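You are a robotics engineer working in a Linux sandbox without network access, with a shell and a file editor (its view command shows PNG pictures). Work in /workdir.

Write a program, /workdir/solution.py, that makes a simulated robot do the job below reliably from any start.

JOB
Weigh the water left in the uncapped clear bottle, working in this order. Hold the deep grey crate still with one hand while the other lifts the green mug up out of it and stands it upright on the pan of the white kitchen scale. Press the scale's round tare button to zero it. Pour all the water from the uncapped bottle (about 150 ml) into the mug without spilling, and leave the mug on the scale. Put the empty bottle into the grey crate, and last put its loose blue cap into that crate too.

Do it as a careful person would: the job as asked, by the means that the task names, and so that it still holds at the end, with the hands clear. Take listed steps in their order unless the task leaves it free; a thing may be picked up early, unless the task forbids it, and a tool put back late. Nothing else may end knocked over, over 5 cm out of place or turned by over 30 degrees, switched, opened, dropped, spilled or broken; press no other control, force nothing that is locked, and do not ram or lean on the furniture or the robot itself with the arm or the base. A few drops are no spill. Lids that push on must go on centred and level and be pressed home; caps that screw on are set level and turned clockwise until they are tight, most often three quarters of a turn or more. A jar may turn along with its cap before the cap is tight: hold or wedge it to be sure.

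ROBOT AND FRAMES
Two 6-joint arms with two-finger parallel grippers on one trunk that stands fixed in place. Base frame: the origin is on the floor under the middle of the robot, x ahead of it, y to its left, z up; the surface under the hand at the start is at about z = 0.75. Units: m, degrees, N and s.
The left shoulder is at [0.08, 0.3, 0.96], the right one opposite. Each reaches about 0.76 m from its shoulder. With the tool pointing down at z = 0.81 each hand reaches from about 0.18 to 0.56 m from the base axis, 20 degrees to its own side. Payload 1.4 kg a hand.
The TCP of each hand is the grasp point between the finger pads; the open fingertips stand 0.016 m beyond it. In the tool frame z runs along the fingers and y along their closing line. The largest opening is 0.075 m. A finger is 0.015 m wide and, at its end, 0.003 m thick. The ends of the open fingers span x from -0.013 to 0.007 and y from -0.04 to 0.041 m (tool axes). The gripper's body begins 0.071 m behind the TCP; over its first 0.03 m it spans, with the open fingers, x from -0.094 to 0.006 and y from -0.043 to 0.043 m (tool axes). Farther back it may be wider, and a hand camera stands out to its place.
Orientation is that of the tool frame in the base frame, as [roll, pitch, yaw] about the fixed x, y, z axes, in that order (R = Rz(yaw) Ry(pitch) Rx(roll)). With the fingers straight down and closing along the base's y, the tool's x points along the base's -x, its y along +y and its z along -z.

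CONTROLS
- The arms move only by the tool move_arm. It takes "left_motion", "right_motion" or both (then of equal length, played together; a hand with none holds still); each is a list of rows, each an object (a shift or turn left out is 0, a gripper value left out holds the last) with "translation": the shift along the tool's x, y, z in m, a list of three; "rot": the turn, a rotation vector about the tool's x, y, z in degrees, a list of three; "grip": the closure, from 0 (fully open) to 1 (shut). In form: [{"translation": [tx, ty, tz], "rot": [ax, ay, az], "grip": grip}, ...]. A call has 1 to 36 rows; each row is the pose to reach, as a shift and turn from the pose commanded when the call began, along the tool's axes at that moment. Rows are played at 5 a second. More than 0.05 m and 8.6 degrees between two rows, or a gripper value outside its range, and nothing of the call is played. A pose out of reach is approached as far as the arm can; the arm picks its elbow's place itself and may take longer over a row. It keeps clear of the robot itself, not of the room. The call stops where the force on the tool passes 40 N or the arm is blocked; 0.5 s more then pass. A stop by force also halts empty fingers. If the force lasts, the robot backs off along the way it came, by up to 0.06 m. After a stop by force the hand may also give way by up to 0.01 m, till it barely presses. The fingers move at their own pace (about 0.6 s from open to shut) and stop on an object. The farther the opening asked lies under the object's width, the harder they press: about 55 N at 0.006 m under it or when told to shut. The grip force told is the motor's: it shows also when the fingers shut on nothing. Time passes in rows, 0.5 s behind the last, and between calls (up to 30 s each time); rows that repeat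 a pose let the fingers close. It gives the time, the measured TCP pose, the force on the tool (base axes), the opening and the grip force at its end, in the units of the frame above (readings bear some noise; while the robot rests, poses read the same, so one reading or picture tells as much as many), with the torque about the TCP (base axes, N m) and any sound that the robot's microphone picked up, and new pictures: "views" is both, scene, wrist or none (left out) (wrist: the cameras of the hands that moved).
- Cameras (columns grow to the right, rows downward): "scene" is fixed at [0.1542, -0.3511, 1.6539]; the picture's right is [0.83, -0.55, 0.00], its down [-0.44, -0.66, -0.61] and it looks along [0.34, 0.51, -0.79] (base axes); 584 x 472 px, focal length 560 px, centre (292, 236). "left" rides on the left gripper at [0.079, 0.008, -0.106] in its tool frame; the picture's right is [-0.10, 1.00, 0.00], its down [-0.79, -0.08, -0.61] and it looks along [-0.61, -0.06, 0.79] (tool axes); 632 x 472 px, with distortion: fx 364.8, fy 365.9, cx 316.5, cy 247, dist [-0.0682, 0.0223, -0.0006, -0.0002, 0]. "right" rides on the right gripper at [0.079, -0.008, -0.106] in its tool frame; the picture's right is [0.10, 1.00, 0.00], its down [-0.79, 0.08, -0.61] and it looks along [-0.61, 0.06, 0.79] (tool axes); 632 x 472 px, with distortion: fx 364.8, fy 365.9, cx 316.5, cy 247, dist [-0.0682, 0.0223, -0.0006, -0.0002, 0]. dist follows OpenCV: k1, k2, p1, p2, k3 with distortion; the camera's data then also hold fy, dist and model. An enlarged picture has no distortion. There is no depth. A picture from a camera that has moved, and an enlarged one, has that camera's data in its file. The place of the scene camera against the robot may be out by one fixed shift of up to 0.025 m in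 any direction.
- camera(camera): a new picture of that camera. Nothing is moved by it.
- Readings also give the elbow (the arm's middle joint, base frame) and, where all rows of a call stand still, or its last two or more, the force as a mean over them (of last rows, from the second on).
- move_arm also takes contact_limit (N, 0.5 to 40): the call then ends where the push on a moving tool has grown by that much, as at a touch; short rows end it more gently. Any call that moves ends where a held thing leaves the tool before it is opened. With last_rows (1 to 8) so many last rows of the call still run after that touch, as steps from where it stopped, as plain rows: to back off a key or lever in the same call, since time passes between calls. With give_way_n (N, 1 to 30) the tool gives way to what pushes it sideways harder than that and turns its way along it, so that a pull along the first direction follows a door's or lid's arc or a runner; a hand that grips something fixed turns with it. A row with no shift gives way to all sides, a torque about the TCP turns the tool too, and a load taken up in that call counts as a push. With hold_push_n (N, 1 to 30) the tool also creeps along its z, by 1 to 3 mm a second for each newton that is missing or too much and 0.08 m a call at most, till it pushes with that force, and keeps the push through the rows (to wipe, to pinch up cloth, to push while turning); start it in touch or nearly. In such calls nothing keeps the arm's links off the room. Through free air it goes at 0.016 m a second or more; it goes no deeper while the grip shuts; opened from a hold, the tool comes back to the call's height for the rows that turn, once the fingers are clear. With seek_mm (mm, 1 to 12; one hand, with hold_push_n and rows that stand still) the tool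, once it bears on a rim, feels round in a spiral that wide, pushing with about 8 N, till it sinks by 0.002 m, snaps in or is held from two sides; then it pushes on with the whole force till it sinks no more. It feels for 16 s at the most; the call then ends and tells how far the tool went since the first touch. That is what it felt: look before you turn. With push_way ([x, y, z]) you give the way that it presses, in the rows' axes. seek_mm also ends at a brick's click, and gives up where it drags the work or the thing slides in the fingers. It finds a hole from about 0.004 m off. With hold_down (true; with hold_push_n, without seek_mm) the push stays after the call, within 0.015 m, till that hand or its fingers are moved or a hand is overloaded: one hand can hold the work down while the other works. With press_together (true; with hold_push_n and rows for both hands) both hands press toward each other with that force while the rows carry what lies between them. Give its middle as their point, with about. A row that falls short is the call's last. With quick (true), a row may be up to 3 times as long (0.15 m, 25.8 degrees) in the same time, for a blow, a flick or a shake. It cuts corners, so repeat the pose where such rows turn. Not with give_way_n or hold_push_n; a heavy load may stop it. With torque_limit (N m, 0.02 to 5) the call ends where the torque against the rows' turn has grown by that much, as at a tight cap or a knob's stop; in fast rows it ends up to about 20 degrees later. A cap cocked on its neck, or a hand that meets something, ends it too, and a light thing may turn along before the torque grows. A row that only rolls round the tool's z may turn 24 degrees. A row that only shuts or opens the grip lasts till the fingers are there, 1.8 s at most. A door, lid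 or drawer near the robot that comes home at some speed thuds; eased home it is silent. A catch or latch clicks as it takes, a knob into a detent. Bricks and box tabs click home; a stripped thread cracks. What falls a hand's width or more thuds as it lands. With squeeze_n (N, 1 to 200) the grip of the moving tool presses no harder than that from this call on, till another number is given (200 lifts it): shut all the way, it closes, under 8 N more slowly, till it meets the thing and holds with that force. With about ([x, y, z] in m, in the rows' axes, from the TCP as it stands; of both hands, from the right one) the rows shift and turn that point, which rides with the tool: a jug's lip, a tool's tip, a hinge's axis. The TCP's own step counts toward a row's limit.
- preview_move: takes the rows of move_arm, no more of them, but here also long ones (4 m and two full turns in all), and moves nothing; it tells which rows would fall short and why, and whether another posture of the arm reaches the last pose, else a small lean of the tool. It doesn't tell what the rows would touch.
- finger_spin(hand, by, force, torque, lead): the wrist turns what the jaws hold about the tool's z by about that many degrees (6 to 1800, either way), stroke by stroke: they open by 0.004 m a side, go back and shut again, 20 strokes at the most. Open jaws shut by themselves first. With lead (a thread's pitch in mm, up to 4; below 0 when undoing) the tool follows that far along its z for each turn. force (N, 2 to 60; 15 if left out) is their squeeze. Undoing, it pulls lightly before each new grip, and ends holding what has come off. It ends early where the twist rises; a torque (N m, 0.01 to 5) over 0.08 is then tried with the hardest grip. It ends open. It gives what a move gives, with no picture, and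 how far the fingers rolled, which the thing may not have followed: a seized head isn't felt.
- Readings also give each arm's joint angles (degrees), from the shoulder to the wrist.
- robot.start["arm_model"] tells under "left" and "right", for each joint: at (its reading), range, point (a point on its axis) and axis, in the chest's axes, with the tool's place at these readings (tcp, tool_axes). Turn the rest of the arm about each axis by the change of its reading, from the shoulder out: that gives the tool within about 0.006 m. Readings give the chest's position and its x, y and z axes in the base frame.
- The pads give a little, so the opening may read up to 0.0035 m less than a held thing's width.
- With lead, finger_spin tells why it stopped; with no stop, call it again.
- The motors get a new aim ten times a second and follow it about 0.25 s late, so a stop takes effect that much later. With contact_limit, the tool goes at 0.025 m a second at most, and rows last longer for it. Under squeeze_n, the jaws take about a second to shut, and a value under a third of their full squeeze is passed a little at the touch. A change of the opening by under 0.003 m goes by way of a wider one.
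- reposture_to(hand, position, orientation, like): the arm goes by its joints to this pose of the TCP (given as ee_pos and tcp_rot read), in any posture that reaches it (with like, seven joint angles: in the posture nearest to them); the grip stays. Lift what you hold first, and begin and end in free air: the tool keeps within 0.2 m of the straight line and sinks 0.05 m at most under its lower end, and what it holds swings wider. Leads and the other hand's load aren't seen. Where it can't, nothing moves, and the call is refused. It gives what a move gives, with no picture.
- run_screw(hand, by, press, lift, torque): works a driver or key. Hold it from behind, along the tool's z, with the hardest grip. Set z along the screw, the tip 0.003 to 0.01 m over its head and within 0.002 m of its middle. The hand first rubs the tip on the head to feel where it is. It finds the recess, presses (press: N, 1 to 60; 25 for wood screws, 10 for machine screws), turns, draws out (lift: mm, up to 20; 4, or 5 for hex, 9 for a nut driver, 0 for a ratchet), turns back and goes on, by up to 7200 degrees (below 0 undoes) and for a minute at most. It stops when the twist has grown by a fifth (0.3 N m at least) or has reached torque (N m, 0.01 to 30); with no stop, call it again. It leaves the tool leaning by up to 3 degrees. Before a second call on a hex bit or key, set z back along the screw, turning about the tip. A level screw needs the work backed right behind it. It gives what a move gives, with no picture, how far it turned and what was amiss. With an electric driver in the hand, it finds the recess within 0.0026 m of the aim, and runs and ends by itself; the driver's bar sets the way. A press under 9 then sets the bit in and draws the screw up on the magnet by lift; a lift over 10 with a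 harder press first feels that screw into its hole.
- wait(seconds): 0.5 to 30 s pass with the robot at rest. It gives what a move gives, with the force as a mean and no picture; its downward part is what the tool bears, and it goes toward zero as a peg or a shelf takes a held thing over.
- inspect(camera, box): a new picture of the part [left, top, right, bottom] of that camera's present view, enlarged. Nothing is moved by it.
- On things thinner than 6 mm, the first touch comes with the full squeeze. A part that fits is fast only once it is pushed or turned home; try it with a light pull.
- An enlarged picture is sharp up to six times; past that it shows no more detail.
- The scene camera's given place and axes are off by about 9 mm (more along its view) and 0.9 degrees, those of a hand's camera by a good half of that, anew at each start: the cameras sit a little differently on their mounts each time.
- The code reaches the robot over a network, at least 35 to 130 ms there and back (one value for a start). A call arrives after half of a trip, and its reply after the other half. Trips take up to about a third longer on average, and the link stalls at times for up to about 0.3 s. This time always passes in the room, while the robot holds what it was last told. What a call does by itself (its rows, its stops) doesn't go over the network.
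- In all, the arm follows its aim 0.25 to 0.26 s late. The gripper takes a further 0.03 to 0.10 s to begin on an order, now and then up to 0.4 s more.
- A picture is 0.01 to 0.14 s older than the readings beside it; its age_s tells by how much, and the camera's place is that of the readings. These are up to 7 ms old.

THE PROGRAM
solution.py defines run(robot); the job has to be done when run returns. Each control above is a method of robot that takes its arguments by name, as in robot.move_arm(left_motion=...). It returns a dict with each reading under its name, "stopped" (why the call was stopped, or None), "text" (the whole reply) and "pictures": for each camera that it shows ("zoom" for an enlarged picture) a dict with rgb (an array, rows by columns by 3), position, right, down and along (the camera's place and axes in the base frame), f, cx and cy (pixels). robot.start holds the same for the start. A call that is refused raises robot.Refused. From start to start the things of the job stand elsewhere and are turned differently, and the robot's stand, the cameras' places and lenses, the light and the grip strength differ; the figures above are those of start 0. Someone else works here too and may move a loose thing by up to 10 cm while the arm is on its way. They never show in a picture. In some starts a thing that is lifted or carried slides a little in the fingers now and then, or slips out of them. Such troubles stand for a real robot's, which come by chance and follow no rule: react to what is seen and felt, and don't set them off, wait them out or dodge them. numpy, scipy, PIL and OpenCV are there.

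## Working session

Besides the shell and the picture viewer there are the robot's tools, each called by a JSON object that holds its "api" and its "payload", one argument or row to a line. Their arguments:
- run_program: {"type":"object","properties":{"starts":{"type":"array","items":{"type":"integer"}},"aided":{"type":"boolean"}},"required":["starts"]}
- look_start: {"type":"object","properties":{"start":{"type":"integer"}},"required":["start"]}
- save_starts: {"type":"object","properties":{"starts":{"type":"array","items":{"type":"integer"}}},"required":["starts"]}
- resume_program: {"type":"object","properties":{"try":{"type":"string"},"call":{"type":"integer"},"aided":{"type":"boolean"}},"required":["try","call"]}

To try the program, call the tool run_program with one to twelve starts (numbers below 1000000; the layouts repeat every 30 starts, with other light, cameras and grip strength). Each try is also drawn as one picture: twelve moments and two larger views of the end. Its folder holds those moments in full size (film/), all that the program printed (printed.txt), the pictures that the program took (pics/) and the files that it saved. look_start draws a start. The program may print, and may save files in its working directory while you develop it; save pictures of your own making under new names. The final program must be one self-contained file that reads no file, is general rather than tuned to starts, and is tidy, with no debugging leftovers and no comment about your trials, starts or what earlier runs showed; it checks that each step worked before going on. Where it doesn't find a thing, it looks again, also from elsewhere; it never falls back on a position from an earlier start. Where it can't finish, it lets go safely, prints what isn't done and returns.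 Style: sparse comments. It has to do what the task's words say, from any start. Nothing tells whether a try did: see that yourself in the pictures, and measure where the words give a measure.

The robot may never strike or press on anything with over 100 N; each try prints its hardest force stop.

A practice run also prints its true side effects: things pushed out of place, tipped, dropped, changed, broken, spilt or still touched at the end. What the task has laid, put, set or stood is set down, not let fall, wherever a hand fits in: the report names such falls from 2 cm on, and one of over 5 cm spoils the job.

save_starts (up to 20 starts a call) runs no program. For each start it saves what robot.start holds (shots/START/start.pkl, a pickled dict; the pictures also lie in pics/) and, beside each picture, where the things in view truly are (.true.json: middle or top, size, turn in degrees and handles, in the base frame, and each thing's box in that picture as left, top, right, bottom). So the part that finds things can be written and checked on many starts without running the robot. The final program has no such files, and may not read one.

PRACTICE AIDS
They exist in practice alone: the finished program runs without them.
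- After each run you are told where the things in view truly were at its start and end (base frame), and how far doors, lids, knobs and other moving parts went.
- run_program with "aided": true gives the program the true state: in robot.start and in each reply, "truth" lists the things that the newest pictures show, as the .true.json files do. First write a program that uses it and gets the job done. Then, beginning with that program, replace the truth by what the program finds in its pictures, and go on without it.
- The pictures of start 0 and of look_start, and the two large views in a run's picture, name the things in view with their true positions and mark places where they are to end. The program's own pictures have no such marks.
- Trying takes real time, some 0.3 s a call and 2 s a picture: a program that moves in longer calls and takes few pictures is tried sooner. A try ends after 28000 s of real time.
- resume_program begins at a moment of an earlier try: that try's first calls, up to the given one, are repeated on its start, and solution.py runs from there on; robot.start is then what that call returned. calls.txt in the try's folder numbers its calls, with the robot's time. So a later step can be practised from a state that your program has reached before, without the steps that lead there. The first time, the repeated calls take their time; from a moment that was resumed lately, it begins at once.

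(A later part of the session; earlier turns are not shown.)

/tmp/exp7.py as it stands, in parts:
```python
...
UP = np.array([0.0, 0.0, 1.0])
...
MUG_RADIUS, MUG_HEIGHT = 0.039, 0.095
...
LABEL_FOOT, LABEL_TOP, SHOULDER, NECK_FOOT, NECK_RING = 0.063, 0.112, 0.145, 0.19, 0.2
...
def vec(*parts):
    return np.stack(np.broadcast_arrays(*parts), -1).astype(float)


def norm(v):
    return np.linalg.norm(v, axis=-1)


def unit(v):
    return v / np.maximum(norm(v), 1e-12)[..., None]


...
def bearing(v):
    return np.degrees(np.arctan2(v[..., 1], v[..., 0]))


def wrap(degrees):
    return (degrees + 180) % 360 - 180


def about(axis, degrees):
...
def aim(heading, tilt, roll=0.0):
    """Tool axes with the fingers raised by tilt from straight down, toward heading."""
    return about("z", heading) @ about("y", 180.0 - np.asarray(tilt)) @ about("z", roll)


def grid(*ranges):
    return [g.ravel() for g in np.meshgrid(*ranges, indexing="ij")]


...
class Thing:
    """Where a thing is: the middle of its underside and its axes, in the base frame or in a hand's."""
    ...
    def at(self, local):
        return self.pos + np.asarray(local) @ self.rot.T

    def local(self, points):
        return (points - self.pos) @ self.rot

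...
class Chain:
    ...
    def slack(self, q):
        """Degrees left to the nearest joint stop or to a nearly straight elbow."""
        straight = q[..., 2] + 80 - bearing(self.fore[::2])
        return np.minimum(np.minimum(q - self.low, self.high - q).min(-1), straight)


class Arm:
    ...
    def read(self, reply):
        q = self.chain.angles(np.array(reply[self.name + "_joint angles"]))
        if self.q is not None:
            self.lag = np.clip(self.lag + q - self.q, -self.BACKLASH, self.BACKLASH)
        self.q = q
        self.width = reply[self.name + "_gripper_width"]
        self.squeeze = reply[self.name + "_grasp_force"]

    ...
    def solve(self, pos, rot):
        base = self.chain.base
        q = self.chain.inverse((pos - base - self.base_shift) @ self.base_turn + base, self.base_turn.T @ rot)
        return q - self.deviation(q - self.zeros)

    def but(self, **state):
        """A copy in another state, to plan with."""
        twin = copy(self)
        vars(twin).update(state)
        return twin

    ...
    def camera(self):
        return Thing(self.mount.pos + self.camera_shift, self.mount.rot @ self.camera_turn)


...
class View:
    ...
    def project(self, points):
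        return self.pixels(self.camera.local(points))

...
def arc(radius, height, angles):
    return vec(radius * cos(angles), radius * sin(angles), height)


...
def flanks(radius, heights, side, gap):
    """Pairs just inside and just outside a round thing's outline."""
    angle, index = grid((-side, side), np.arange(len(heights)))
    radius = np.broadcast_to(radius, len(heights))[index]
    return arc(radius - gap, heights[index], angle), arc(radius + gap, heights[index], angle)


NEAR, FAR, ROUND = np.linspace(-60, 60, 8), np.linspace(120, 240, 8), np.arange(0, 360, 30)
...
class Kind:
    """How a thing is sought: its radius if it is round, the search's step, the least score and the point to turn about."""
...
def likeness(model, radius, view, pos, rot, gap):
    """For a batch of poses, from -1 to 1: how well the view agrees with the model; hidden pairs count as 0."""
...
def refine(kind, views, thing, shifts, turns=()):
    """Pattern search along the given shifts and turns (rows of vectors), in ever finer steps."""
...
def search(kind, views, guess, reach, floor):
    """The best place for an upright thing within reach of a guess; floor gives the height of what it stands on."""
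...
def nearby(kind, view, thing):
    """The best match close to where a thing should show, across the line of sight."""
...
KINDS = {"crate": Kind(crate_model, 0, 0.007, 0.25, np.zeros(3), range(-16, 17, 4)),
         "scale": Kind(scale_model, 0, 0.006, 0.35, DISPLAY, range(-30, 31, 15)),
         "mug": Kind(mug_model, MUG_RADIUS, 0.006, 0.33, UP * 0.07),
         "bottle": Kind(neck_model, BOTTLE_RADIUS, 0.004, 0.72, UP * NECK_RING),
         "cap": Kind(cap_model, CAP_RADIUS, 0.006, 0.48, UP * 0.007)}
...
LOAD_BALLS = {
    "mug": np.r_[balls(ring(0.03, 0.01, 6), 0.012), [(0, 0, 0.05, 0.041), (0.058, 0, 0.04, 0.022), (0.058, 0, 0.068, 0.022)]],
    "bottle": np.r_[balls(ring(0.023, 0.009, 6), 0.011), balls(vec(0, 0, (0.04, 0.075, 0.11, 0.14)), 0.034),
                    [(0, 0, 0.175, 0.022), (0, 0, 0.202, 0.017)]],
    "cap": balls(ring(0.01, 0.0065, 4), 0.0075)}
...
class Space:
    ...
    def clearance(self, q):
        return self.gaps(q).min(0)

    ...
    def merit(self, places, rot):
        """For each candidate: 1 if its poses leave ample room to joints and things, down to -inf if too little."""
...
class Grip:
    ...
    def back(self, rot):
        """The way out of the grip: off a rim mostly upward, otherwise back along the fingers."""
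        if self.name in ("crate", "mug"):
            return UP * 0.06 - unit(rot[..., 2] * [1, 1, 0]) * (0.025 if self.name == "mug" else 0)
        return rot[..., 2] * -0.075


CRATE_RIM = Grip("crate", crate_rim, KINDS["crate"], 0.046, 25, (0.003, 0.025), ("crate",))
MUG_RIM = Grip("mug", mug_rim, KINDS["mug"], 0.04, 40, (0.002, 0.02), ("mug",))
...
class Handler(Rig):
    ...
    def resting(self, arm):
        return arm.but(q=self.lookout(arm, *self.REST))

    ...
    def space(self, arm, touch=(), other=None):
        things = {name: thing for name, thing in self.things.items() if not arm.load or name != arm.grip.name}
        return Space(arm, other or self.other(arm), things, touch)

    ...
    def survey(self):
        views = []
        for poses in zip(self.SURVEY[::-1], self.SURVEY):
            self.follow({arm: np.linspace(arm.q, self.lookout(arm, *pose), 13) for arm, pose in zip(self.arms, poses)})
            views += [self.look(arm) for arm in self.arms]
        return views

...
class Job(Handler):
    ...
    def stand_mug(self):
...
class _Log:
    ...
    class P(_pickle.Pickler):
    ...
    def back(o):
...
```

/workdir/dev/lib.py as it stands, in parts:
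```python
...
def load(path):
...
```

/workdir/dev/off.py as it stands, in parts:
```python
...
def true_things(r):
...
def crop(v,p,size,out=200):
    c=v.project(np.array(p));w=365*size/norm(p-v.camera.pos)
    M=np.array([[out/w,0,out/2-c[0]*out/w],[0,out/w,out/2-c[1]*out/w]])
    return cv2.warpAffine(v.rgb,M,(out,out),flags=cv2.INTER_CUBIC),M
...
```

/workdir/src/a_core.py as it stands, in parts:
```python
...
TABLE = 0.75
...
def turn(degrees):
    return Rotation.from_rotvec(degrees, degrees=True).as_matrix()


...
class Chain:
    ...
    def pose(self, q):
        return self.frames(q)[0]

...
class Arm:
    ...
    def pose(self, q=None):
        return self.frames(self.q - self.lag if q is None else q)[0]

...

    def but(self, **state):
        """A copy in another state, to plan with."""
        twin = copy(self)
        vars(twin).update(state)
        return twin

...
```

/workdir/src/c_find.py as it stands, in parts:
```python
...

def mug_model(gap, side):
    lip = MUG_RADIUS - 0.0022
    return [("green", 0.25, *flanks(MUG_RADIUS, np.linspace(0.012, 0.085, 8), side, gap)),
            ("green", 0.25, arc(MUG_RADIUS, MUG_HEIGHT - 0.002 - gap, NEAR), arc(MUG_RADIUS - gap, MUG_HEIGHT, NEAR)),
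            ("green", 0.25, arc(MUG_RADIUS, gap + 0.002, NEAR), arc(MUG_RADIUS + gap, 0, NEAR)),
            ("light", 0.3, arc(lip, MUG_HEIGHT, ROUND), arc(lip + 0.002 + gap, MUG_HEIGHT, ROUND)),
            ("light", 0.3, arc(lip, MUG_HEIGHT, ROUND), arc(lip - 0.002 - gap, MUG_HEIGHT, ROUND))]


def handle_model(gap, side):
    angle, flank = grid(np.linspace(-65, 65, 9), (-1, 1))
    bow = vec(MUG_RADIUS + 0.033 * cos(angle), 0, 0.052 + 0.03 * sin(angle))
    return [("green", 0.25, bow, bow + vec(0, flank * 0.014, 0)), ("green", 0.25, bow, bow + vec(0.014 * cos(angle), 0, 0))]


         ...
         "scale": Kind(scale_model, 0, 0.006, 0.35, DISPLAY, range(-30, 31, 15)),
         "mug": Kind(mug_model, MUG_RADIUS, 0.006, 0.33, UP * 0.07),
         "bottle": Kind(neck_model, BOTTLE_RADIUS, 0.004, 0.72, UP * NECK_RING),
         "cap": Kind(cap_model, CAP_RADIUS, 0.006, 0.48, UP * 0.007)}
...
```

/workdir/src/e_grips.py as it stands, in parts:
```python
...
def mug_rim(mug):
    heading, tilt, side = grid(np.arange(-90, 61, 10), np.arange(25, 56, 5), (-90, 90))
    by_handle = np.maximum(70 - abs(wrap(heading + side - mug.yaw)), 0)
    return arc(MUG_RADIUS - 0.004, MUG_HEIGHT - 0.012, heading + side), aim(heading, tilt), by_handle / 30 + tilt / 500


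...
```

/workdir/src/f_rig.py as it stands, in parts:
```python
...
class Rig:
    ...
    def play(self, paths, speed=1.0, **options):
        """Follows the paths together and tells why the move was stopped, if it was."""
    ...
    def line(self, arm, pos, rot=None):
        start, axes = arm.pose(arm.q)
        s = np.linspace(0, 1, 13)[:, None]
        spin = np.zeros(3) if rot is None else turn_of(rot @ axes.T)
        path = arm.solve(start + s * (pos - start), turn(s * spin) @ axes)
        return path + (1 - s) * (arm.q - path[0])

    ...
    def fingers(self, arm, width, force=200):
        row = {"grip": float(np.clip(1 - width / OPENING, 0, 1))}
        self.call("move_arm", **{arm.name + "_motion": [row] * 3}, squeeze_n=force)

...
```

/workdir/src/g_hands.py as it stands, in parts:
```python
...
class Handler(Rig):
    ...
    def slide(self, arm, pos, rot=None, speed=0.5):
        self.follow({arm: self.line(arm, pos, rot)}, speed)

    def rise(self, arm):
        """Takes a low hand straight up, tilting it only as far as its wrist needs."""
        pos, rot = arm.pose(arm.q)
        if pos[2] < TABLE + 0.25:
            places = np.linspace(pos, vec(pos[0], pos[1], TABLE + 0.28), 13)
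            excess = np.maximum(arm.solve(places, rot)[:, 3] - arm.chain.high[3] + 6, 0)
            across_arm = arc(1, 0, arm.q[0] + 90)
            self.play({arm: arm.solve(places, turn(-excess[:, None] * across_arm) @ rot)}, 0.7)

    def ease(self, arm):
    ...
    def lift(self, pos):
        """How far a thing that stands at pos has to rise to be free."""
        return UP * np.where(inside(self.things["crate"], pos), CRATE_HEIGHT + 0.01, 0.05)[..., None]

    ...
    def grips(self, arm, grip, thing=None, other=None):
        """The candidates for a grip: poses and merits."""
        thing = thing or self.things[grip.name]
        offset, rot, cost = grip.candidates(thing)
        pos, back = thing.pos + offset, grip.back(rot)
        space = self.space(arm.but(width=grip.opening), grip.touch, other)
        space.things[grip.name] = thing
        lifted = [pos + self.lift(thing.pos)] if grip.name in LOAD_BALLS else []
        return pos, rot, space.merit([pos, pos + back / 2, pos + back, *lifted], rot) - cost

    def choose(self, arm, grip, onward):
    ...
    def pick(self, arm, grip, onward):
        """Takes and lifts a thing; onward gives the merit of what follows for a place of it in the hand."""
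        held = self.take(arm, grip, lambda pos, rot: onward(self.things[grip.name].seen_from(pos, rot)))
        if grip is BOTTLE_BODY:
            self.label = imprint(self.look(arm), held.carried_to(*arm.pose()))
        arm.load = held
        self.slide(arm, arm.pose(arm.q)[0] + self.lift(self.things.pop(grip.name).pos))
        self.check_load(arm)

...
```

```bash
cd /workdir && for s in 39 31 44; do echo "== $s"; grep -n -B5 -A14 -m1 "FAILURE" runs/014_start$s/trace.txt | cut -c1-170 | cut -d- -f2-; done; grep -c . runs/014_start39/trace.txt; grep -h STOP runs/014_*/trace.txt | cut -c1-150
```

```text
== 39
170 choose right cap_sides h-30 t15 [-3, 2, 19]
172 confirm cap True s0.66 err[2, 1, 2]
179 take w30.4 f16.2
181 check_load cap w30.4 s0.66 lean3 true2 err[6, 5, 7]
182 play STOP stopped in row 15 (right hand): the held thing left the tool; the commanded pose is now the measured one
53:182 FAILURE in travel a move was stopped: stopped in row 15 (right hand): the held thing left the tool; the commanded pose is now the measured one
183 free left
188 free right
220 spot crate True [507, 177, 750] s0.45 n20
220 spot scale True [479, -109, 750] s0.66 n20 err[-1, 1, 0]
220 spot mug True [475, -80, 768] s0.44 n20 err[-1, 0, 0]
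220 spot bottle True [428, 132, 762] s0.82 n20 err[-1, 0, 0]
220 spot cap True [420, -280, 750] s0.75 n20 err[0, 0, 0]
221 choose right cap_sides h-100 t0 [1, 6, 18]
223 confirm cap True s0.79 err[1, -1, 0]
228 take w31.2 f16.9
230 check_load cap w31.2 s0.79 lean0 true180 err[2, -1, 1]
232 check_load cap w31.2 s0.79 lean0 true180 err[2, 0, 2]
238 press_down h-100 t0 off[1, 0, 0] cmd[0, 0, -5] F[0.5, -0.3, 4.2]
241 confirm cap True s0.76 err[0, -1, 0]
== 31
62 confirm mug False s0.00 err[-6, -7, 0]
67 spot mug True [472, -7, 768] s0.38 n2 err[-3, -2, 0]
72 confirm bottle False s0.94 err[0, 0, 0]
76 spot bottle False [467, -151, 750] s0.94 n2 err[0, 0, 0]
78 spot bottle False [467, -151, 750] s0.94 n3 err[0, 0, 0]
20:78 FAILURE in find the bottle is not to be seen
79 free left
81 free right
113 spot crate True [504, 275, 750] s0.42 n20
113 spot scale True [478, -10, 750] s0.61 n20 err[-2, 0, 0]
113 spot mug True [473, -6, 768] s0.41 n20 err[-3, 0, 0]
113 spot bottle True [468, -150, 750] s0.92 n20 err[1, 1, 0]
113 spot cap True [607, -129, 750] s0.78 n20 err[-3, 1, 0]
114 confirm bottle True s0.97 err[0, 0, -1]
115 choose left tare_button h-70 t40 [-94, -55, 36]
117 confirm scale True s0.44 err[0, 2, 0]
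127 press_down h-70 t40 off[5, -3, -5] cmd[0, 0, -17] F[-3.8, 3.4, 7.2]
133 read_display [0]
134 choose right bottle_body h20 t65 [2, 1, 85]
136 confirm bottle True s0.61 err[0, 1, 0]
== 44
40 take w10.4 f27.7
41 choose left mug_rim h-30 t35 [18, 30, 83]
43 confirm mug True s0.60 err[-2, 1, 1]
49 take w7.0 f48.3
50 play STOP stopped in row 10 (left hand): the held thing left the tool; the commanded pose is now the measured one
13:50 FAILURE in pick a move was stopped: stopped in row 10 (left hand): the held thing left the tool; the commanded pose is now the measured one
55 free left
60 free right
92 spot crate True [505, 277, 750] s0.40 n20
92 spot scale True [478, -9, 750] s0.66 n20 err[-2, 1, 0]
92 spot mug True [471, 250, 762] s0.60 n20 err[-3, 0, 0]
92 spot bottle True [397, -179, 750] s0.95 n20 err[0, 1, 0]
92 spot cap True [608, -129, 750] s0.86 n20 err[-2, 1, 0]
93 choose right crate_rim h0 t73 [-127, -144, 165]
95 confirm crate True s0.40
98 take w10.3 f27.3
99 choose left mug_rim h-40 t35 [22, 27, 83]
101 confirm mug True s0.58 err[-3, 1, 0]
105 take w6.9 f46.8
107 check_load mug w6.8 s0.58 lean2 true1 err[-1, 0, 2]
74
182 play STOP stopped in row 15 (right hand): the held thing left the tool; the commanded pose is now the measured one
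50 play STOP stopped in row 10 (left hand): the held thing left the tool; the commanded pose is now the measured one
```

```bash
cd /workdir && for r in runs/014_*; do echo -n "$r "; grep -E "confirm .* False|read_display|spot .* False" $r/trace.txt | awk '{printf "%s:%s:%s%s%s | ",$1,$2,$3,$4,$5}'; echo; done; python -m dev.t26 runs/014_start{39,36,3,37} 2>&1 | sed 's/np.float64//g'
```

```text
runs/014_start3 88:read_display:[0] | 142:read_display:[None,155] | 
runs/014_start31 62:confirm:mugFalses0.00 | 72:confirm:bottleFalses0.94 | 76:spot:bottleFalse[467, | 78:spot:bottleFalse[467, | 133:read_display:[0] | 189:read_display:[155] | 
runs/014_start32 85:read_display:[0] | 138:read_display:[155] | 
runs/014_start33 81:read_display:[0] | 133:read_display:[None,155] | 
runs/014_start34 63:confirm:mugFalses0.00 | 88:read_display:[0] | 140:read_display:[None,155] | 
runs/014_start35 83:read_display:[None,0] | 134:read_display:[None,154] | 
runs/014_start36 71:confirm:bottleFalses0.96 | 93:read_display:[0] | 141:read_display:[155] | 
runs/014_start37 62:confirm:mugFalses0.00 | 67:spot:mugFalse[470, | 69:spot:mugFalse[470, | 96:read_display:[None,0] | 148:read_display:[None,155] | 
runs/014_start39 68:confirm:mugFalses0.00 | 95:read_display:[0] | 147:read_display:[155] | 
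runs/014_start40 45:confirm:mugFalses0.62 | 94:read_display:[None,0] | 147:read_display:[None,155] | 
runs/014_start43 42:confirm:mugFalses0.59 | 88:read_display:[0] | 137:read_display:[155] | 
runs/014_start44 125:confirm:bottleFalses0.95 | 150:read_display:[None,0] | 198:confirm:bottleFalses0.00 | 208:read_display:[None,155] | 
runs/014_start39 true ((0.024), 55, 26, 18) guard ((0.001), 65, 30, 37)
runs/014_start36 true ((0.033), 54, 30, 37) guard ((0.019), 54, 30, 37)
runs/014_start3 true ((0.035), 55, 26, 18) guard ((0.025), 55, 26, 18)
runs/014_start37 true ((0.034), 53, 30, 37) guard ((0.019), 59, 32, 36)
```

```bash
cd /workdir && cat > dev/t36.py <<'E'
from dev.off import *
def terms(kind,view,th,gap=.0015):
    return [round(float(likeness(lambda g,s:[kind.model(g,s)[i]],kind.radius,view,th.pos[None],th.rot[None],gap)[0]),2) for i in range(len(kind.model(.001,80)))]
def overlay(kind,view,th,size,gap=.0015):
    im,M=crop(view,th.at(kind.pivot),size,300);eye=th.local(view.camera.pos);rot=th.rot@about('z',bearing(eye));side=np.degrees(np.arccos(min(kind.radius/norm(eye[:2]),.9)))
    for _,_,a,b in kind.model(gap,side):
        for P,c in((a,(255,0,0)),(b,(255,255,0))):
            for p in view.project(th.pos+P@rot.T)@M[:,:2].T+M[:,2]: cv2.circle(im,tuple(p.round().astype(int).tolist()),1,c,-1)
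    return im
if __name__=='__main__':
    name,size=sys.argv[1],float(sys.argv[2]);ims=[]
    for a in sys.argv[3:]:
        run,ids=a.split(':');L,arms,V=survey('runs/'+run);V={v.i:v for v in V}
        for i in map(int,ids.split(',')):
            v=V[i];T=true_things(v.reply)
            if name not in T: print(run,i,'not in truth');T={name:last}
            th=last=T[name];k=KINDS[name];f=nearby(k,v,th)
            print(run,i,'d%.2f'%norm(v.camera.pos-th.at(k.pivot)),'s%.2f'%f.score,((f.pos-th.pos)*1000).round(),terms(k,v,f))
            ims.append(overlay(k,v,f,size))
    ims+=[ims[0]*0]*(-len(ims)%4)
    cv2.imwrite('pics/m.png',np.vstack([np.hstack(ims[i:i+4]) for i in range(0,len(ims),4)])[...,::-1])
E
python -m dev.t36 bottle .07 014_start31:72,74,76,78 014_start44:125,198 014_start36:71
```

```text
014_start31 72 d0.42 s0.37 [-1.  0. -1.] [0.34, 0.37, 0.42]
014_start31 74 d0.34 s0.78 [-1. -1. -1.] [0.8, 0.9, 0.6]
014_start31 76 d0.34 s0.79 [-1.  1. -1.] [0.81, 0.87, 0.67]
014_start31 78 d0.34 s0.83 [ 0. -0.  0.] [0.81, 0.89, 0.77]
014_start44 125 d0.34 s0.05 [ 1. -4. -4.] [0.0, 0.0, 0.18]
014_start44 198 d0.22 s0.72 [-0.  1. -1.] [0.25, 0.97, 1.0]
014_start36 71 d0.36 s0.49 [-1.  1. -0.] [0.48, 0.5, 0.48]
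```

View /workdir/pics/m.png

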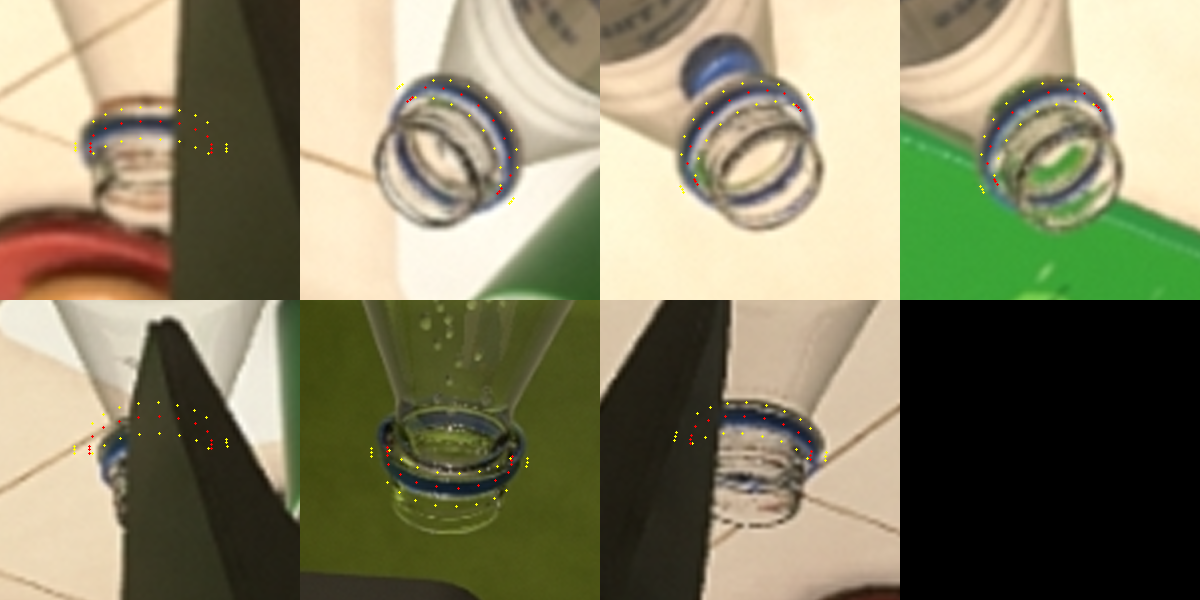

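```bash
cd /workdir && python - <<'E'
from dev.off import *
L,arms,V=survey('runs/014_start31');V={v.i:v for v in V};tb=true_things(V[74].reply)['bottle'];k=KINDS['bottle']
for ids in((74,76),(74,76,78)):
    f=search(k,[V[i] for i in ids],Thing(tb.pos+[.0,.0,0],np.eye(3)),.13,lambda p:.75);print(f.score,(f.pos-tb.pos).round(4))
    f=refine(k,[V[i] for i in ids],tb,np.eye(3)*.002);print(f.score,(f.pos-tb.pos).round(4))
E
python -m dev.t36 mug .16 014_start31:62,65,67 014_start37:62,65,67,69 014_start34:63 014_start39:68 014_start40:45 014_start43:42 014_start3:102
```

```text
0.65349764 [-0.0009 -0.0004  0.    ]
0.7450827 [ 0.0005  0.0005 -0.0025]
0.6182576 [-0.0004 -0.0004  0.    ]
0.673462 [-0.0002 -0.0003 -0.0005]
014_start31 62 d0.21 s0.36 [-1. -2. -1.] [0.12, 0.77, 0.0, 0.39, 0.62]
014_start31 65 d0.34 s0.43 [-3. -3. -1.] [0.16, 0.76, 0.14, 0.32, 0.86]
014_start31 67 d0.34 s0.45 [-3. -1.  0.] [0.11, 0.73, 0.06, 0.54, 0.88]
014_start37 62 d0.21 s0.29 [-0. -2. -0.] [0.02, 0.78, 0.0, 0.32, 0.47]
014_start37 65 d0.35 s0.36 [ 1. -1.  1.] [-0.03, 0.67, 0.04, 0.41, 0.85]
014_start37 67 d0.35 s0.41 [-0. -2.  1.] [0.07, 0.64, 0.03, 0.52, 0.86]
014_start37 69 d0.34 s0.40 [-3. -5. -0.] [0.12, 0.75, 0.12, 0.29, 0.82]
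014_start34 63 d0.19 s0.29 [-1. -4. -1.] [-0.01, 0.79, 0.0, 0.31, 0.55]
014_start39 68 d0.19 s0.38 [-1. -1. -1.] [0.29, 0.79, 0.0, 0.35, 0.49]
014_start40 45 d0.22 s0.63 [ 1.  0. -0.] [0.41, 0.85, 0.13, 0.8, 0.96]
014_start43 42 d0.20 s0.17 [ 5.  4. -3.] [0.17, 0.47, 0.0, -0.03, 0.3]Traceback (most recent call last):
  File "<frozen runpy>", line 203, in _run_module_as_main
  File "<frozen runpy>", line 88, in _run_code
  File "/workdir/dev/t36.py", line 15, in <module>
    v=V[i];T=true_things(v.reply)
      ~^^^
KeyError: 102
```

View /workdir/pics/m.png

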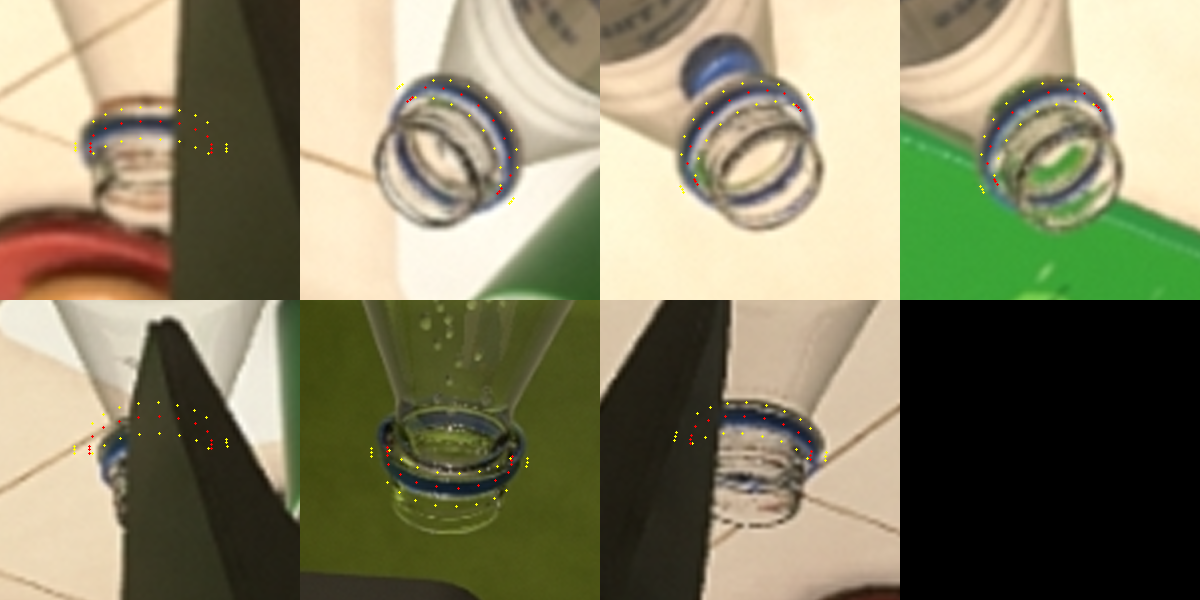

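```bash
cd /workdir && python -m dev.t36 mug .17 014_start31:62,65,67 014_start37:62,65 014_start34:63 014_start40:45 014_start43:42 >/dev/null; grep -h "mug" runs/014_start43/trace.txt | head -8;  grep -h "mug" runs/014_start40/trace.txt | head -8
```

```text
34 spot mug True [479, 248, 762] s0.59 n20 err[-2, -2, 0]
40 choose left mug_rim h-30 t35 [18, 30, 83]
42 confirm mug False s0.59 err[44, 53, 0]
47 spot mug True [430, 188, 762] s0.52 n2 err[-1, -2, 0]
47 choose left mug_rim h-60 t45 [30, 17, 83]
49 confirm mug True s0.57 err[-1, -1, -1]
55 check_load mug w8.2 s0.57 lean3 true1 err[1, -6, 1]
57 check_load mug w8.2 s0.57 lean3 true4 err[4, -2, 1]
34 spot mug True [531, 249, 762] s0.62 n20 err[0, -1, 0]
43 choose left mug_rim h-30 t30 [17, 30, 83]
45 confirm mug False s0.62 err[38, 55, 0]
50 spot mug True [493, 194, 762] s0.48 n2 err[0, 0, 0]
50 choose left mug_rim h-50 t40 [27, 22, 83]
52 confirm mug True s0.58 err[0, -1, 0]
56 check_load mug w7.0 s0.58 lean3 true2 err[-1, -1, 0]
58 check_load mug w7.0 s0.58 lean3 true3 err[-2, -3, 0]
```

View /workdir/pics/m.png

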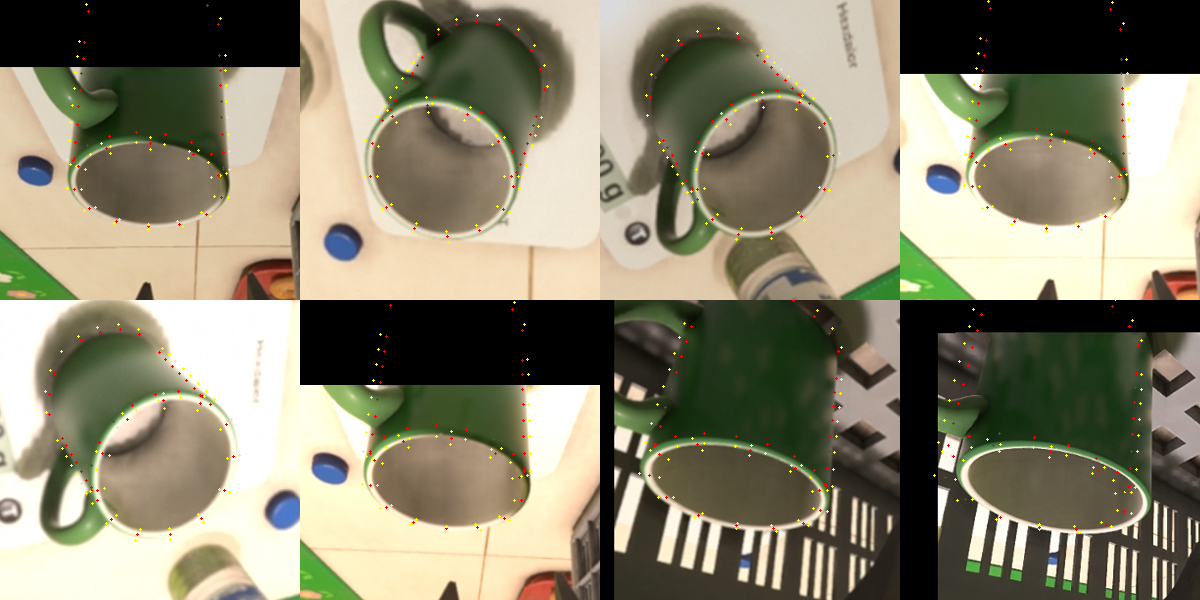

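```bash
cd /workdir && cat > dev/t37.py <<'E'
from dev.off import *
def m1(gap, side):
    lip = MUG_RADIUS - 0.0022
    heights = np.linspace(0.02, 0.08, 6)
    return [("green", 0.2, flanks(MUG_RADIUS, heights, side / 2, 0)[0], flanks(MUG_RADIUS + 0.002, heights, side, gap)[1]),
            ("green", 0.2, arc(MUG_RADIUS, MUG_HEIGHT - 0.002 - gap, NEAR), arc(MUG_RADIUS - gap, MUG_HEIGHT, NEAR)),
            ("light", 0.3, arc(lip, MUG_HEIGHT, 1.4*NEAR), arc(lip + 0.002 + gap, MUG_HEIGHT, 1.4*NEAR)),
            ("light", 0.3, arc(lip, MUG_HEIGHT, ROUND), arc(lip - 0.002 - gap, MUG_HEIGHT, ROUND))]
def m2(gap, side):
    return m1(gap,side)+[("light", -0.15, *flanks(MUG_RADIUS, np.linspace(0.02, 0.08, 4), side, gap))]
def m3(gap, side):
    lip = MUG_RADIUS - 0.0022
    heights = np.linspace(0.03, 0.08, 4)
    return [("green", 0.2, flanks(MUG_RADIUS, heights, side / 2, 0)[0], flanks(MUG_RADIUS + 0.002, heights, side, gap)[1]),
            ("green", 0.2, arc(MUG_RADIUS, MUG_HEIGHT - 0.002 - gap, NEAR), arc(MUG_RADIUS - gap, MUG_HEIGHT, NEAR)),
            ("light", 0.3, arc(lip, MUG_HEIGHT, 1.4*NEAR), arc(lip + 0.002 + gap, MUG_HEIGHT, 1.4*NEAR)),
            ("light", 0.3, arc(lip, MUG_HEIGHT, ROUND), arc(lip - 0.002 - gap, MUG_HEIGHT, ROUND)),
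            ("light", 0.3, arc(lip, MUG_HEIGHT, ROUND+15), arc(lip - 0.002 - gap, MUG_HEIGHT, ROUND+15))]
M=[mug_model,m1,m2,m3]
if __name__=='__main__':
  R={}
  for run in sorted(glob.glob('runs/014_*'))+['runs/012_start3','runs/012_start38']:
    L,arms,V=survey(run);tr=[l.split() for l in open(run+'/trace.txt')];D={v.i:v for v in V}
    ids=[int(l[0]) for l in tr if l[1:3]==['confirm','mug']]
    for i in ids:
        v=D[i];T=true_things(v.reply)
        if 'mug' not in T: continue
        th=T['mug'];cls=('scale' if th.pos[2]>.765 else 'crate')+('-near' if norm(v.camera.pos-th.pos)<.3 else '-far')
        for n,m in enumerate(M):
            k=Kind(m,MUG_RADIUS,.006,.33,UP*.07);f=nearby(k,v,Thing(th.pos+[.004,.004,0],th.rot))
            j=max(nearby(k,v,Thing(th.pos+arc(r,0,a),th.rot)).score for r,a in((.03,0),(.03,120),(.03,240),(.06,60),(.06,180),(.06,300)))
            d=f.pos-th.pos;s=unit(th.pos-v.camera.pos);d-=s*(d@s)
            R.setdefault((cls,n),[]).append((f.score,j,norm(d)*1000))
  for k in sorted(R):
    a=np.array(R[k]);print(k,len(a),'true',np.percentile(a[:,0],[0,20,50]).round(2),'junk',np.percentile(a[:,1],[50,80,100]).round(2),'err',np.percentile(a[:,2],[50,100]).round(1))
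E
time python -m dev.t37
```

```text
('crate-near', 0) 17 true [0.53 0.57 0.59] junk [0.2  0.22 0.29] err [ 1.7 14.6]
('crate-near', 1) 17 true [0.74 0.79 0.82] junk [0.34 0.36 0.55] err [ 1.5 14.7]
('crate-near', 2) 17 true [0.7  0.79 0.82] junk [0.32 0.33 0.62] err [ 1.5 14.7]
('crate-near', 3) 17 true [0.77 0.83 0.85] junk [0.27 0.31 0.51] err [ 1.5 14.7]
('scale-far', 0) 30 true [0.36 0.4  0.42] junk [0.11 0.13 0.15] err [2.1 4.3]
('scale-far', 1) 30 true [0.68 0.7  0.73] junk [0.21 0.23 0.71] err [2.2 4.4]
('scale-far', 2) 30 true [0.67 0.71 0.75] junk [0.24 0.66 0.72] err [2.6 4.7]
('scale-far', 3) 30 true [0.73 0.76 0.79] junk [0.19 0.23 0.73] err [2.1 4.3]
('scale-near', 0) 14 true [0.34 0.36 0.39] junk [0.11 0.13 0.13] err [2.7 4.9]
('scale-near', 1) 14 true [0.47 0.58 0.6 ] junk [0.22 0.26 0.47] err [2.7 4.9]
('scale-near', 2) 14 true [0.43 0.57 0.6 ] junk [0.27 0.33 0.42] err [2.8 4.9]
('scale-near', 3) 14 true [0.56 0.61 0.65] junk [0.19 0.29 0.4 ] err [2.7 4.7]
real	0m25.210s
user	0m30.869s
sys	0m0.794s
```

```bash
cd /workdir && python - <<'E'
def sub(p,a,b,n=1):
    s=open(p).read();assert s.count(a)==n,(p,a,s.count(a));open(p,'w').write(s.replace(a,b))
p='src/c_find.py';s=open(p).read()
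a=s.index('def mug_model');b=s.index('def handle_model')
open(p,'w').write(s[:a]+'''def mug_model(gap, side):
    lip, heights, all_round = MUG_RADIUS - 0.0022, np.linspace(0.03, 0.08, 4), np.arange(0, 360, 15)
    return [("green", 0.2, flanks(MUG_RADIUS, heights, side / 2, 0)[0], flanks(MUG_RADIUS + 0.002, heights, side, gap)[1]),
            ("green", 0.2, arc(MUG_RADIUS, MUG_HEIGHT - 0.002 - gap, NEAR), arc(MUG_RADIUS - gap, MUG_HEIGHT, NEAR)),
            ("light", 0.3, arc(lip, MUG_HEIGHT, 1.4 * NEAR), arc(lip + 0.002 + gap, MUG_HEIGHT, 1.4 * NEAR)),
            ("light", 0.3, arc(lip, MUG_HEIGHT, all_round), arc(lip - 0.002 - gap, MUG_HEIGHT, all_round))]


'''+s[b:])
sub(p,'MUG_RADIUS, 0.006, 0.33, UP * 0.07','MUG_RADIUS, 0.005, 0.5, UP * 0.08')
sub(p,'0.004, 0.72, UP * NECK_RING','0.004, 0.56, UP * NECK_RING')
from dev.off import *
for run in sorted(glob.glob('runs/01[124]_*')):
    L=load(run)
    for i,(n,k,r) in enumerate(L):
        if r.get('stopped') and 'held' in r['stopped']:
            h='left' if 'left' in r['stopped'].split(':')[0] else 'right'
            g=max(j for j in range(i) if 'squeeze_n' in L[j][1])
            print(run,h,'grip at',L[g][2]['t'],'slip call ends',r['t'],'moved',np.round(np.subtract(r[h+'_ee_pos'],L[g][2][h+'_ee_pos']),3),[v for kk,v in r.items() if 'sound' in kk or 'heard' in kk],[(kk,v) for kk,v in r.items() if 'thud' in str(v) and kk!='text'])
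E
cat > dev/t38.py <<'E'
from dev.off import *
for run in sys.argv[1:]:
    L,arms,V=survey(run);S=V[:20];T={}
    for v in S: T.update(true_things(v.reply))
    f=search(KINDS['mug'],S,Thing(vec(.48,.2,.75),np.eye(3)),.2,lambda p:.762)
    j=search(KINDS['mug'],S,Thing(vec(.48,-.15,.75),np.eye(3)),.2,lambda p:.762)
    print(run[5:],'%.2f'%f.score,((f.pos-T['mug'].pos)*1000).round()[:2],'junk %.2f'%j.score,end=' | ')
E
python -m dev.t38 runs/014_* runs/012_start{17,38,42,48}
```

```text
runs/012_start3 left grip at 388.4 slip call ends 396.4 moved [0.136 0.238 0.205] ['thud'] [('heard', 'thud')]
runs/012_start6 left grip at 103.2 slip call ends 106.3 moved [0.001 0.    0.117] [] []
runs/014_start39 right grip at 360.2 slip call ends 366.1 moved [-0.215 -0.043  0.034] [] []
runs/014_start44 left grip at 95.8 slip call ends 98.4 moved [0.001 0.001 0.08 ] [] []
014_start3 0.88 [-0. -0.] junk 0.27 | 014_start31 0.83 [-2. -1.] junk 0.22 | 014_start32 0.79 [-2. -1.] junk 0.20 | 014_start33 0.86 [-1.  1.] junk 0.31 | 014_start34 0.81 [-1. -2.] junk 0.28 | 014_start35 0.83 [-0. -1.] junk 0.31 | 014_start36 0.88 [-0.  0.] junk 0.33 | 014_start37 0.83 [-1. -1.] junk 0.36 | 014_start39 0.84 [-2.  0.] junk 0.23 | 014_start40 0.84 [-1. -1.] junk 0.19 | 014_start43 0.83 [-2. -2.] junk 0.25 | 014_start44 0.88 [-3. -1.] junk 0.21 | 012_start17 0.85 [-3.  1.] junk 0.24 | 012_start38 0.90 [-0. -1.] junk 0.17 | 012_start42 0.87 [0. 0.] junk 0.23 | 012_start48 0.89 [-0. -1.] junk 0.16 | 
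```

```bash
cd /workdir && cat > dev/t39.py <<'E'
from dev.sim import *
class D(Dry):
    def take(s,arm,grip,onward):
        r=super().take(arm,grip,onward)
        if grip is CRATE_RIM:
            m=s.things['mug'];l=s.things['crate'].local(m.pos+s.d);l[:2]=np.clip(l[:2],[-.11,-.096],[.147,.096]);m.pos=s.things['crate'].at(l)
        return r
for n in map(int,sys.argv[1:]):
    o=''
    for a in range(0,360,45):
        j=D(n,1);j.d=arc(.1,0,a)
        try: j.stand_mug();o+=f" {a}:{j.notes[1].split(' ',1)[1].replace(' ','')}"+('E' if 'EARLY' in j.notes else '')
        except Failure as e: o+=f' {a}:FAIL({str(e)[4:30]})'
    print(n,j.things['crate'].pos[:2].round(2),o,flush=True)
E
(python -m dev.t39 0 12 17 5 > /tmp/a.txt & python -m dev.t39 10 6 8 3 > /tmp/b.txt; wait; cat /tmp/a.txt /tmp/b.txt)
```

```text
0 [0.51 0.28]  0:h10t40m1.0 45:h-10t40m1.0 90:h40t40m1.0 135:FAIL(left hand has no way to th) 180:h10t30m-0.4 225:h-70t50m-0.0 270:h-40t45m0.8 315:h0t40m1.0
12 [0.46 0.17]  0:h-20t45m1.0 45:h0t45m1.0 90:h40t45m1.0 135:FAIL(left hand has no way to th) 180:h20t30m-0.4 225:h-70t55m0.1 270:h-40t45m0.8 315:h-10t45m1.0
17 [0.56 0.18]  0:h-20t50m1.0E 45:h-20t50m1.0E 90:h50t50m1.0E 135:FAIL(left hand has no way to th) 180:FAIL(left hand has no way to th) 225:h-70t55m1.0E 270:h-40t55m1.0E 315:h-20t50m1.0E
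5 [0.47 0.28]  0:h20t25m1.0 45:h10t25m1.0 90:h30t25m1.0 135:h10t25m-0.6 180:h-60t25m0.5 225:h-60t35m-0.5 270:h-20t25m0.1 315:h0t25m1.0
10 [0.56 0.28]  0:h20t45m1.0 45:h-20t35m1.0 90:h30t35m1.0 135:FAIL(left hand has no way to th) 180:h-60t30m0.4 225:h-80t55m-0.7 270:h-40t40m0.5 315:h-10t40m1.0
6 [0.51 0.18]  0:h20t35m1.0 45:h20t40m0.5 90:h40t40m1.0 135:FAIL(left hand has no way to th) 180:h-60t30m0.3 225:h-70t50m-1.6 270:h-40t40m0.5 315:h0t35m1.0
8 [0.46 0.23]  0:h-30t35m1.0 45:h10t35m0.1 90:h20t25m1.0 135:FAIL(left hand has no way to th) 180:h-60t25m0.6 225:h-60t35m-0.5 270:h-30t35m0.4 315:h-10t35m0.9
3 [0.51 0.23]  0:h20t40m1.0 45:h-10t40m1.0 90:h40t40m1.0 135:h20t30m-0.7 180:h10t30m-0.4 225:h-70t50m-0.4 270:h-40t40m0.5 315:h0t40m1.0
```

```bash
cd /workdir && cat > dev/t40.py <<'E'
from dev.sim import *
for n,loc in ((0,(-.1,.04)),(17,(-.1,.04)),(17,(-.11,-.03)),(12,(-.1,.04)),(12,(-.11,.07))):
    j=Dry(n,1);left,right=j.arms;right.q=j.resting(right).q
    m=j.things['mug'];m.pos=j.things['crate'].at([*loc,.012])
    heading,tilt,side=grid(np.arange(-110,111,10),np.arange(0,61,5),(-90,90))
    pos=m.pos+arc(MUG_RADIUS-.004,MUG_HEIGHT-.012,heading+side);rot=aim(heading,tilt);hd=abs(wrap(heading+side-m.yaw))
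    sp=j.space(left.but(width=.04),('mug',));back=MUG_RIM.back(rot)
    q=left.solve(np.array([pos,pos+back,pos+UP*.18]),rot);sl=left.chain.slack(q);g=np.array([sp.clearance(x) for x in q])
    ok=(sl[0]>3)&(hd>35)
    print(n,loc)
    for i in [i for i in np.argsort(-g[:2].min(0)) if ok[i]][:5]: print('  ',heading[i],tilt[i],side[i],'slack',sl[:,i].round(),'gap',(g[:,i]*1000).round(),'handle',hd[i].round())
E
python -m dev.t40
```

```text
0 (-0.1, 0.04)
   60 20 -90 slack [44. 31.  4.] gap [30. 49. 92.] handle 150.0
   40 0 -90 slack [ 28.  17. -14.] gap [29. 45. 82.] handle 130.0
   50 10 -90 slack [38. 27. -3.] gap [28. 63. 89.] handle 140.0
   30 0 -90 slack [ 29.  17. -14.] gap [27. 53. 82.] handle 120.0
   60 15 -90 slack [40. 28. -0.] gap [27. 61. 90.] handle 150.0
17 (-0.1, 0.04)
   60 20 -90 slack [ 31.  18. -21.] gap [30. 49. 65.] handle 150.0
   40 0 -90 slack [ 19.   7. -24.] gap [29. 45. 63.] handle 130.0
   50 10 -90 slack [ 28.  17. -21.] gap [28. 63. 64.] handle 140.0
   30 0 -90 slack [ 19.   6. -24.] gap [27. 53. 63.] handle 120.0
   60 15 -90 slack [ 28.  16. -22.] gap [27. 61. 65.] handle 150.0
17 (-0.11, -0.03)
   -60 10 90 slack [ 31.  21. -18.] gap [31. 58. 64.] handle 150.0
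   -50 0 90 slack [ 17.   3. -24.] gap [30. 45. 62.] handle 140.0
   -50 5 90 slack [ 25.  17. -21.] gap [30. 55. 63.] handle 140.0
   -40 0 90 slack [ 17.   4. -24.] gap [30. 52. 62.] handle 130.0
   -90 15 90 slack [ 27.  16. -21.] gap [29. 57. 64.] handle 180.0
12 (-0.1, 0.04)
   60 20 -90 slack [38. 26. -0.] gap [30. 49. 94.] handle 150.0
   40 0 -90 slack [34. 21. -7.] gap [29. 45. 90.] handle 130.0
   50 10 -90 slack [39. 27. -1.] gap [28. 63. 93.] handle 140.0
   30 0 -90 slack [33. 21. -7.] gap [27. 53. 90.] handle 120.0
   60 15 -90 slack [39. 25. -1.] gap [27. 61. 94.] handle 150.0
12 (-0.11, 0.07)
   70 35 -90 slack [25. 20. -2.] gap [23. 28. 95.] handle 160.0
   80 35 -90 slack [14.  9. -9.] gap [21. 27. 93.] handle 170.0
   90 35 -90 slack [  4.  -0. -16.] gap [21. 29. 92.] handle 180.0
   -70 0 90 slack [35. 23. -4.] gap [20. 38. 93.] handle 160.0
   -60 0 90 slack [35. 23. -5.] gap [20. 28. 93.] handle 150.0
```

```bash
cd /workdir && python - <<'E'
def sub(p,a,b,n=1):
    s=open(p).read();assert s.count(a)==n,(p,a,s.count(a));open(p,'w').write(s.replace(a,b))
sub('src/a_core.py','''    def but(self, **state):''','''    def within_wrist(self, pos, rot):
        """The tool's axes, raised outward only as far as the wrist needs at pos."""
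        for _ in range(2):
            q = self.solve(pos, rot)
            excess = np.maximum(q[..., 3] - self.chain.high[3] + 8, 0)
            rot = about("z", q[..., 0]) @ about("y", -excess) @ about("z", -q[..., 0]) @ rot
        return rot

    def but(self, **state):''')
p='src/g_hands.py'
sub(p,'''        """Takes a low hand straight up, tilting it only as far as its wrist needs."""
        pos, rot = arm.pose(arm.q)
        if pos[2] < TABLE + 0.25:
            places = np.linspace(pos, vec(pos[0], pos[1], TABLE + 0.28), 13)
            excess = np.maximum(arm.solve(places, rot)[:, 3] - arm.chain.high[3] + 6, 0)
            across_arm = arc(1, 0, arm.q[0] + 90)
            self.play({arm: arm.solve(places, turn(-excess[:, None] * across_arm) @ rot)}, 0.7)
''','''        """Takes a low hand straight up."""
        pos, rot = arm.pose(arm.q)
        if pos[2] < TABLE + 0.25:
            top = vec(pos[0], pos[1], TABLE + 0.28)
            self.play({arm: self.line(arm, top, arm.within_wrist(top, rot))}, 0.7)
''')
sub(p,'''        lifted = [pos + self.lift(thing.pos)] if grip.name in LOAD_BALLS else []
        return pos, rot, space.merit([pos, pos + back / 2, pos + back, *lifted], rot) - cost
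''','''        top = pos + (self.lift(thing.pos) if grip.name in LOAD_BALLS else back)
        axes = np.array([rot, rot, rot, arm.within_wrist(top, rot)])
        return pos, rot, space.merit([pos, pos + back / 2, pos + back, top], axes) - cost
''')
sub(p,'''        self.slide(arm, arm.pose(arm.q)[0] + self.lift(self.things.pop(grip.name).pos))
''','''        pos, rot = arm.pose(arm.q)
        top = pos + self.lift(self.things.pop(grip.name).pos)
        self.slide(arm, top, arm.within_wrist(top, rot))
''')
sub('src/e_grips.py','np.arange(-90, 61, 10), np.arange(25, 56, 5), (-90, 90))','np.arange(-90, 71, 10), np.arange(5, 56, 5), (-90, 90))')
sub('src/e_grips.py','by_handle / 30 + tilt / 500','by_handle / 30 + abs(tilt - 28) / 400')
E
(python -m dev.t39 0 12 17 5 > /tmp/a.txt & python -m dev.t39 10 6 8 3 > /tmp/b.txt; wait; cat /tmp/a.txt /tmp/b.txt)
```

```text
0 [0.51 0.28]  0:h10t40m1.0 45:h-10t40m1.0 90:h40t40m1.0 135:h-30t10m-0.4E 180:h10t30m-0.4 225:h-70t50m-0.0 270:h-40t45m0.8 315:h0t40m1.0
12 [0.46 0.17]  0:h-20t45m1.0 45:h0t45m1.0 90:h70t40m1.0 135:h-20t20m-0.7E 180:h20t30m-0.4 225:h-70t55m0.1 270:h-40t45m0.8 315:h-10t45m1.0
17 [0.56 0.18]  0:h-20t50m1.0E 45:h-20t50m1.0E 90:h50t50m1.0E 135:FAIL(left hand has no way to th) 180:FAIL(left hand has no way to th) 225:h-70t55m1.0E 270:h-40t55m1.0E 315:h-20t50m1.0E
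5 [0.47 0.28]  0:h20t5m1.0 45:h-30t5m0.5 90:h-80t5m0.6 135:h-30t5m0.5 180:h-60t5m1.0 225:h-60t35m-0.5 270:h-10t5m0.3 315:h0t5m1.0
10 [0.56 0.28]  0:h20t45m1.0 45:h-20t35m1.0 90:h70t35m1.0 135:h-20t20m-0.7E 180:h-60t30m0.4 225:h-80t55m-0.7 270:h-40t40m0.5 315:h-10t40m1.0
6 [0.51 0.18]  0:h20t35m1.0 45:h20t40m0.5 90:h70t40m1.0 135:FAIL(left hand has no way to th) 180:h-60t30m0.3 225:h-70t50m-1.6 270:h-40t40m0.5 315:h0t35m1.0
8 [0.46 0.23]  0:h-30t35m1.0 45:h10t35m0.1 90:h-80t25m0.3 135:h70t20m1.0 180:h-60t25m0.6 225:h-60t35m-0.5 270:h-30t35m0.4 315:h-10t35m0.9
3 [0.51 0.23]  0:h20t40m1.0 45:h-10t40m1.0 90:h40t40m1.0 135:h20t30m-0.7 180:h10t30m-0.4 225:h-70t50m-0.4 270:h-40t40m0.5 315:h0t40m1.0
```

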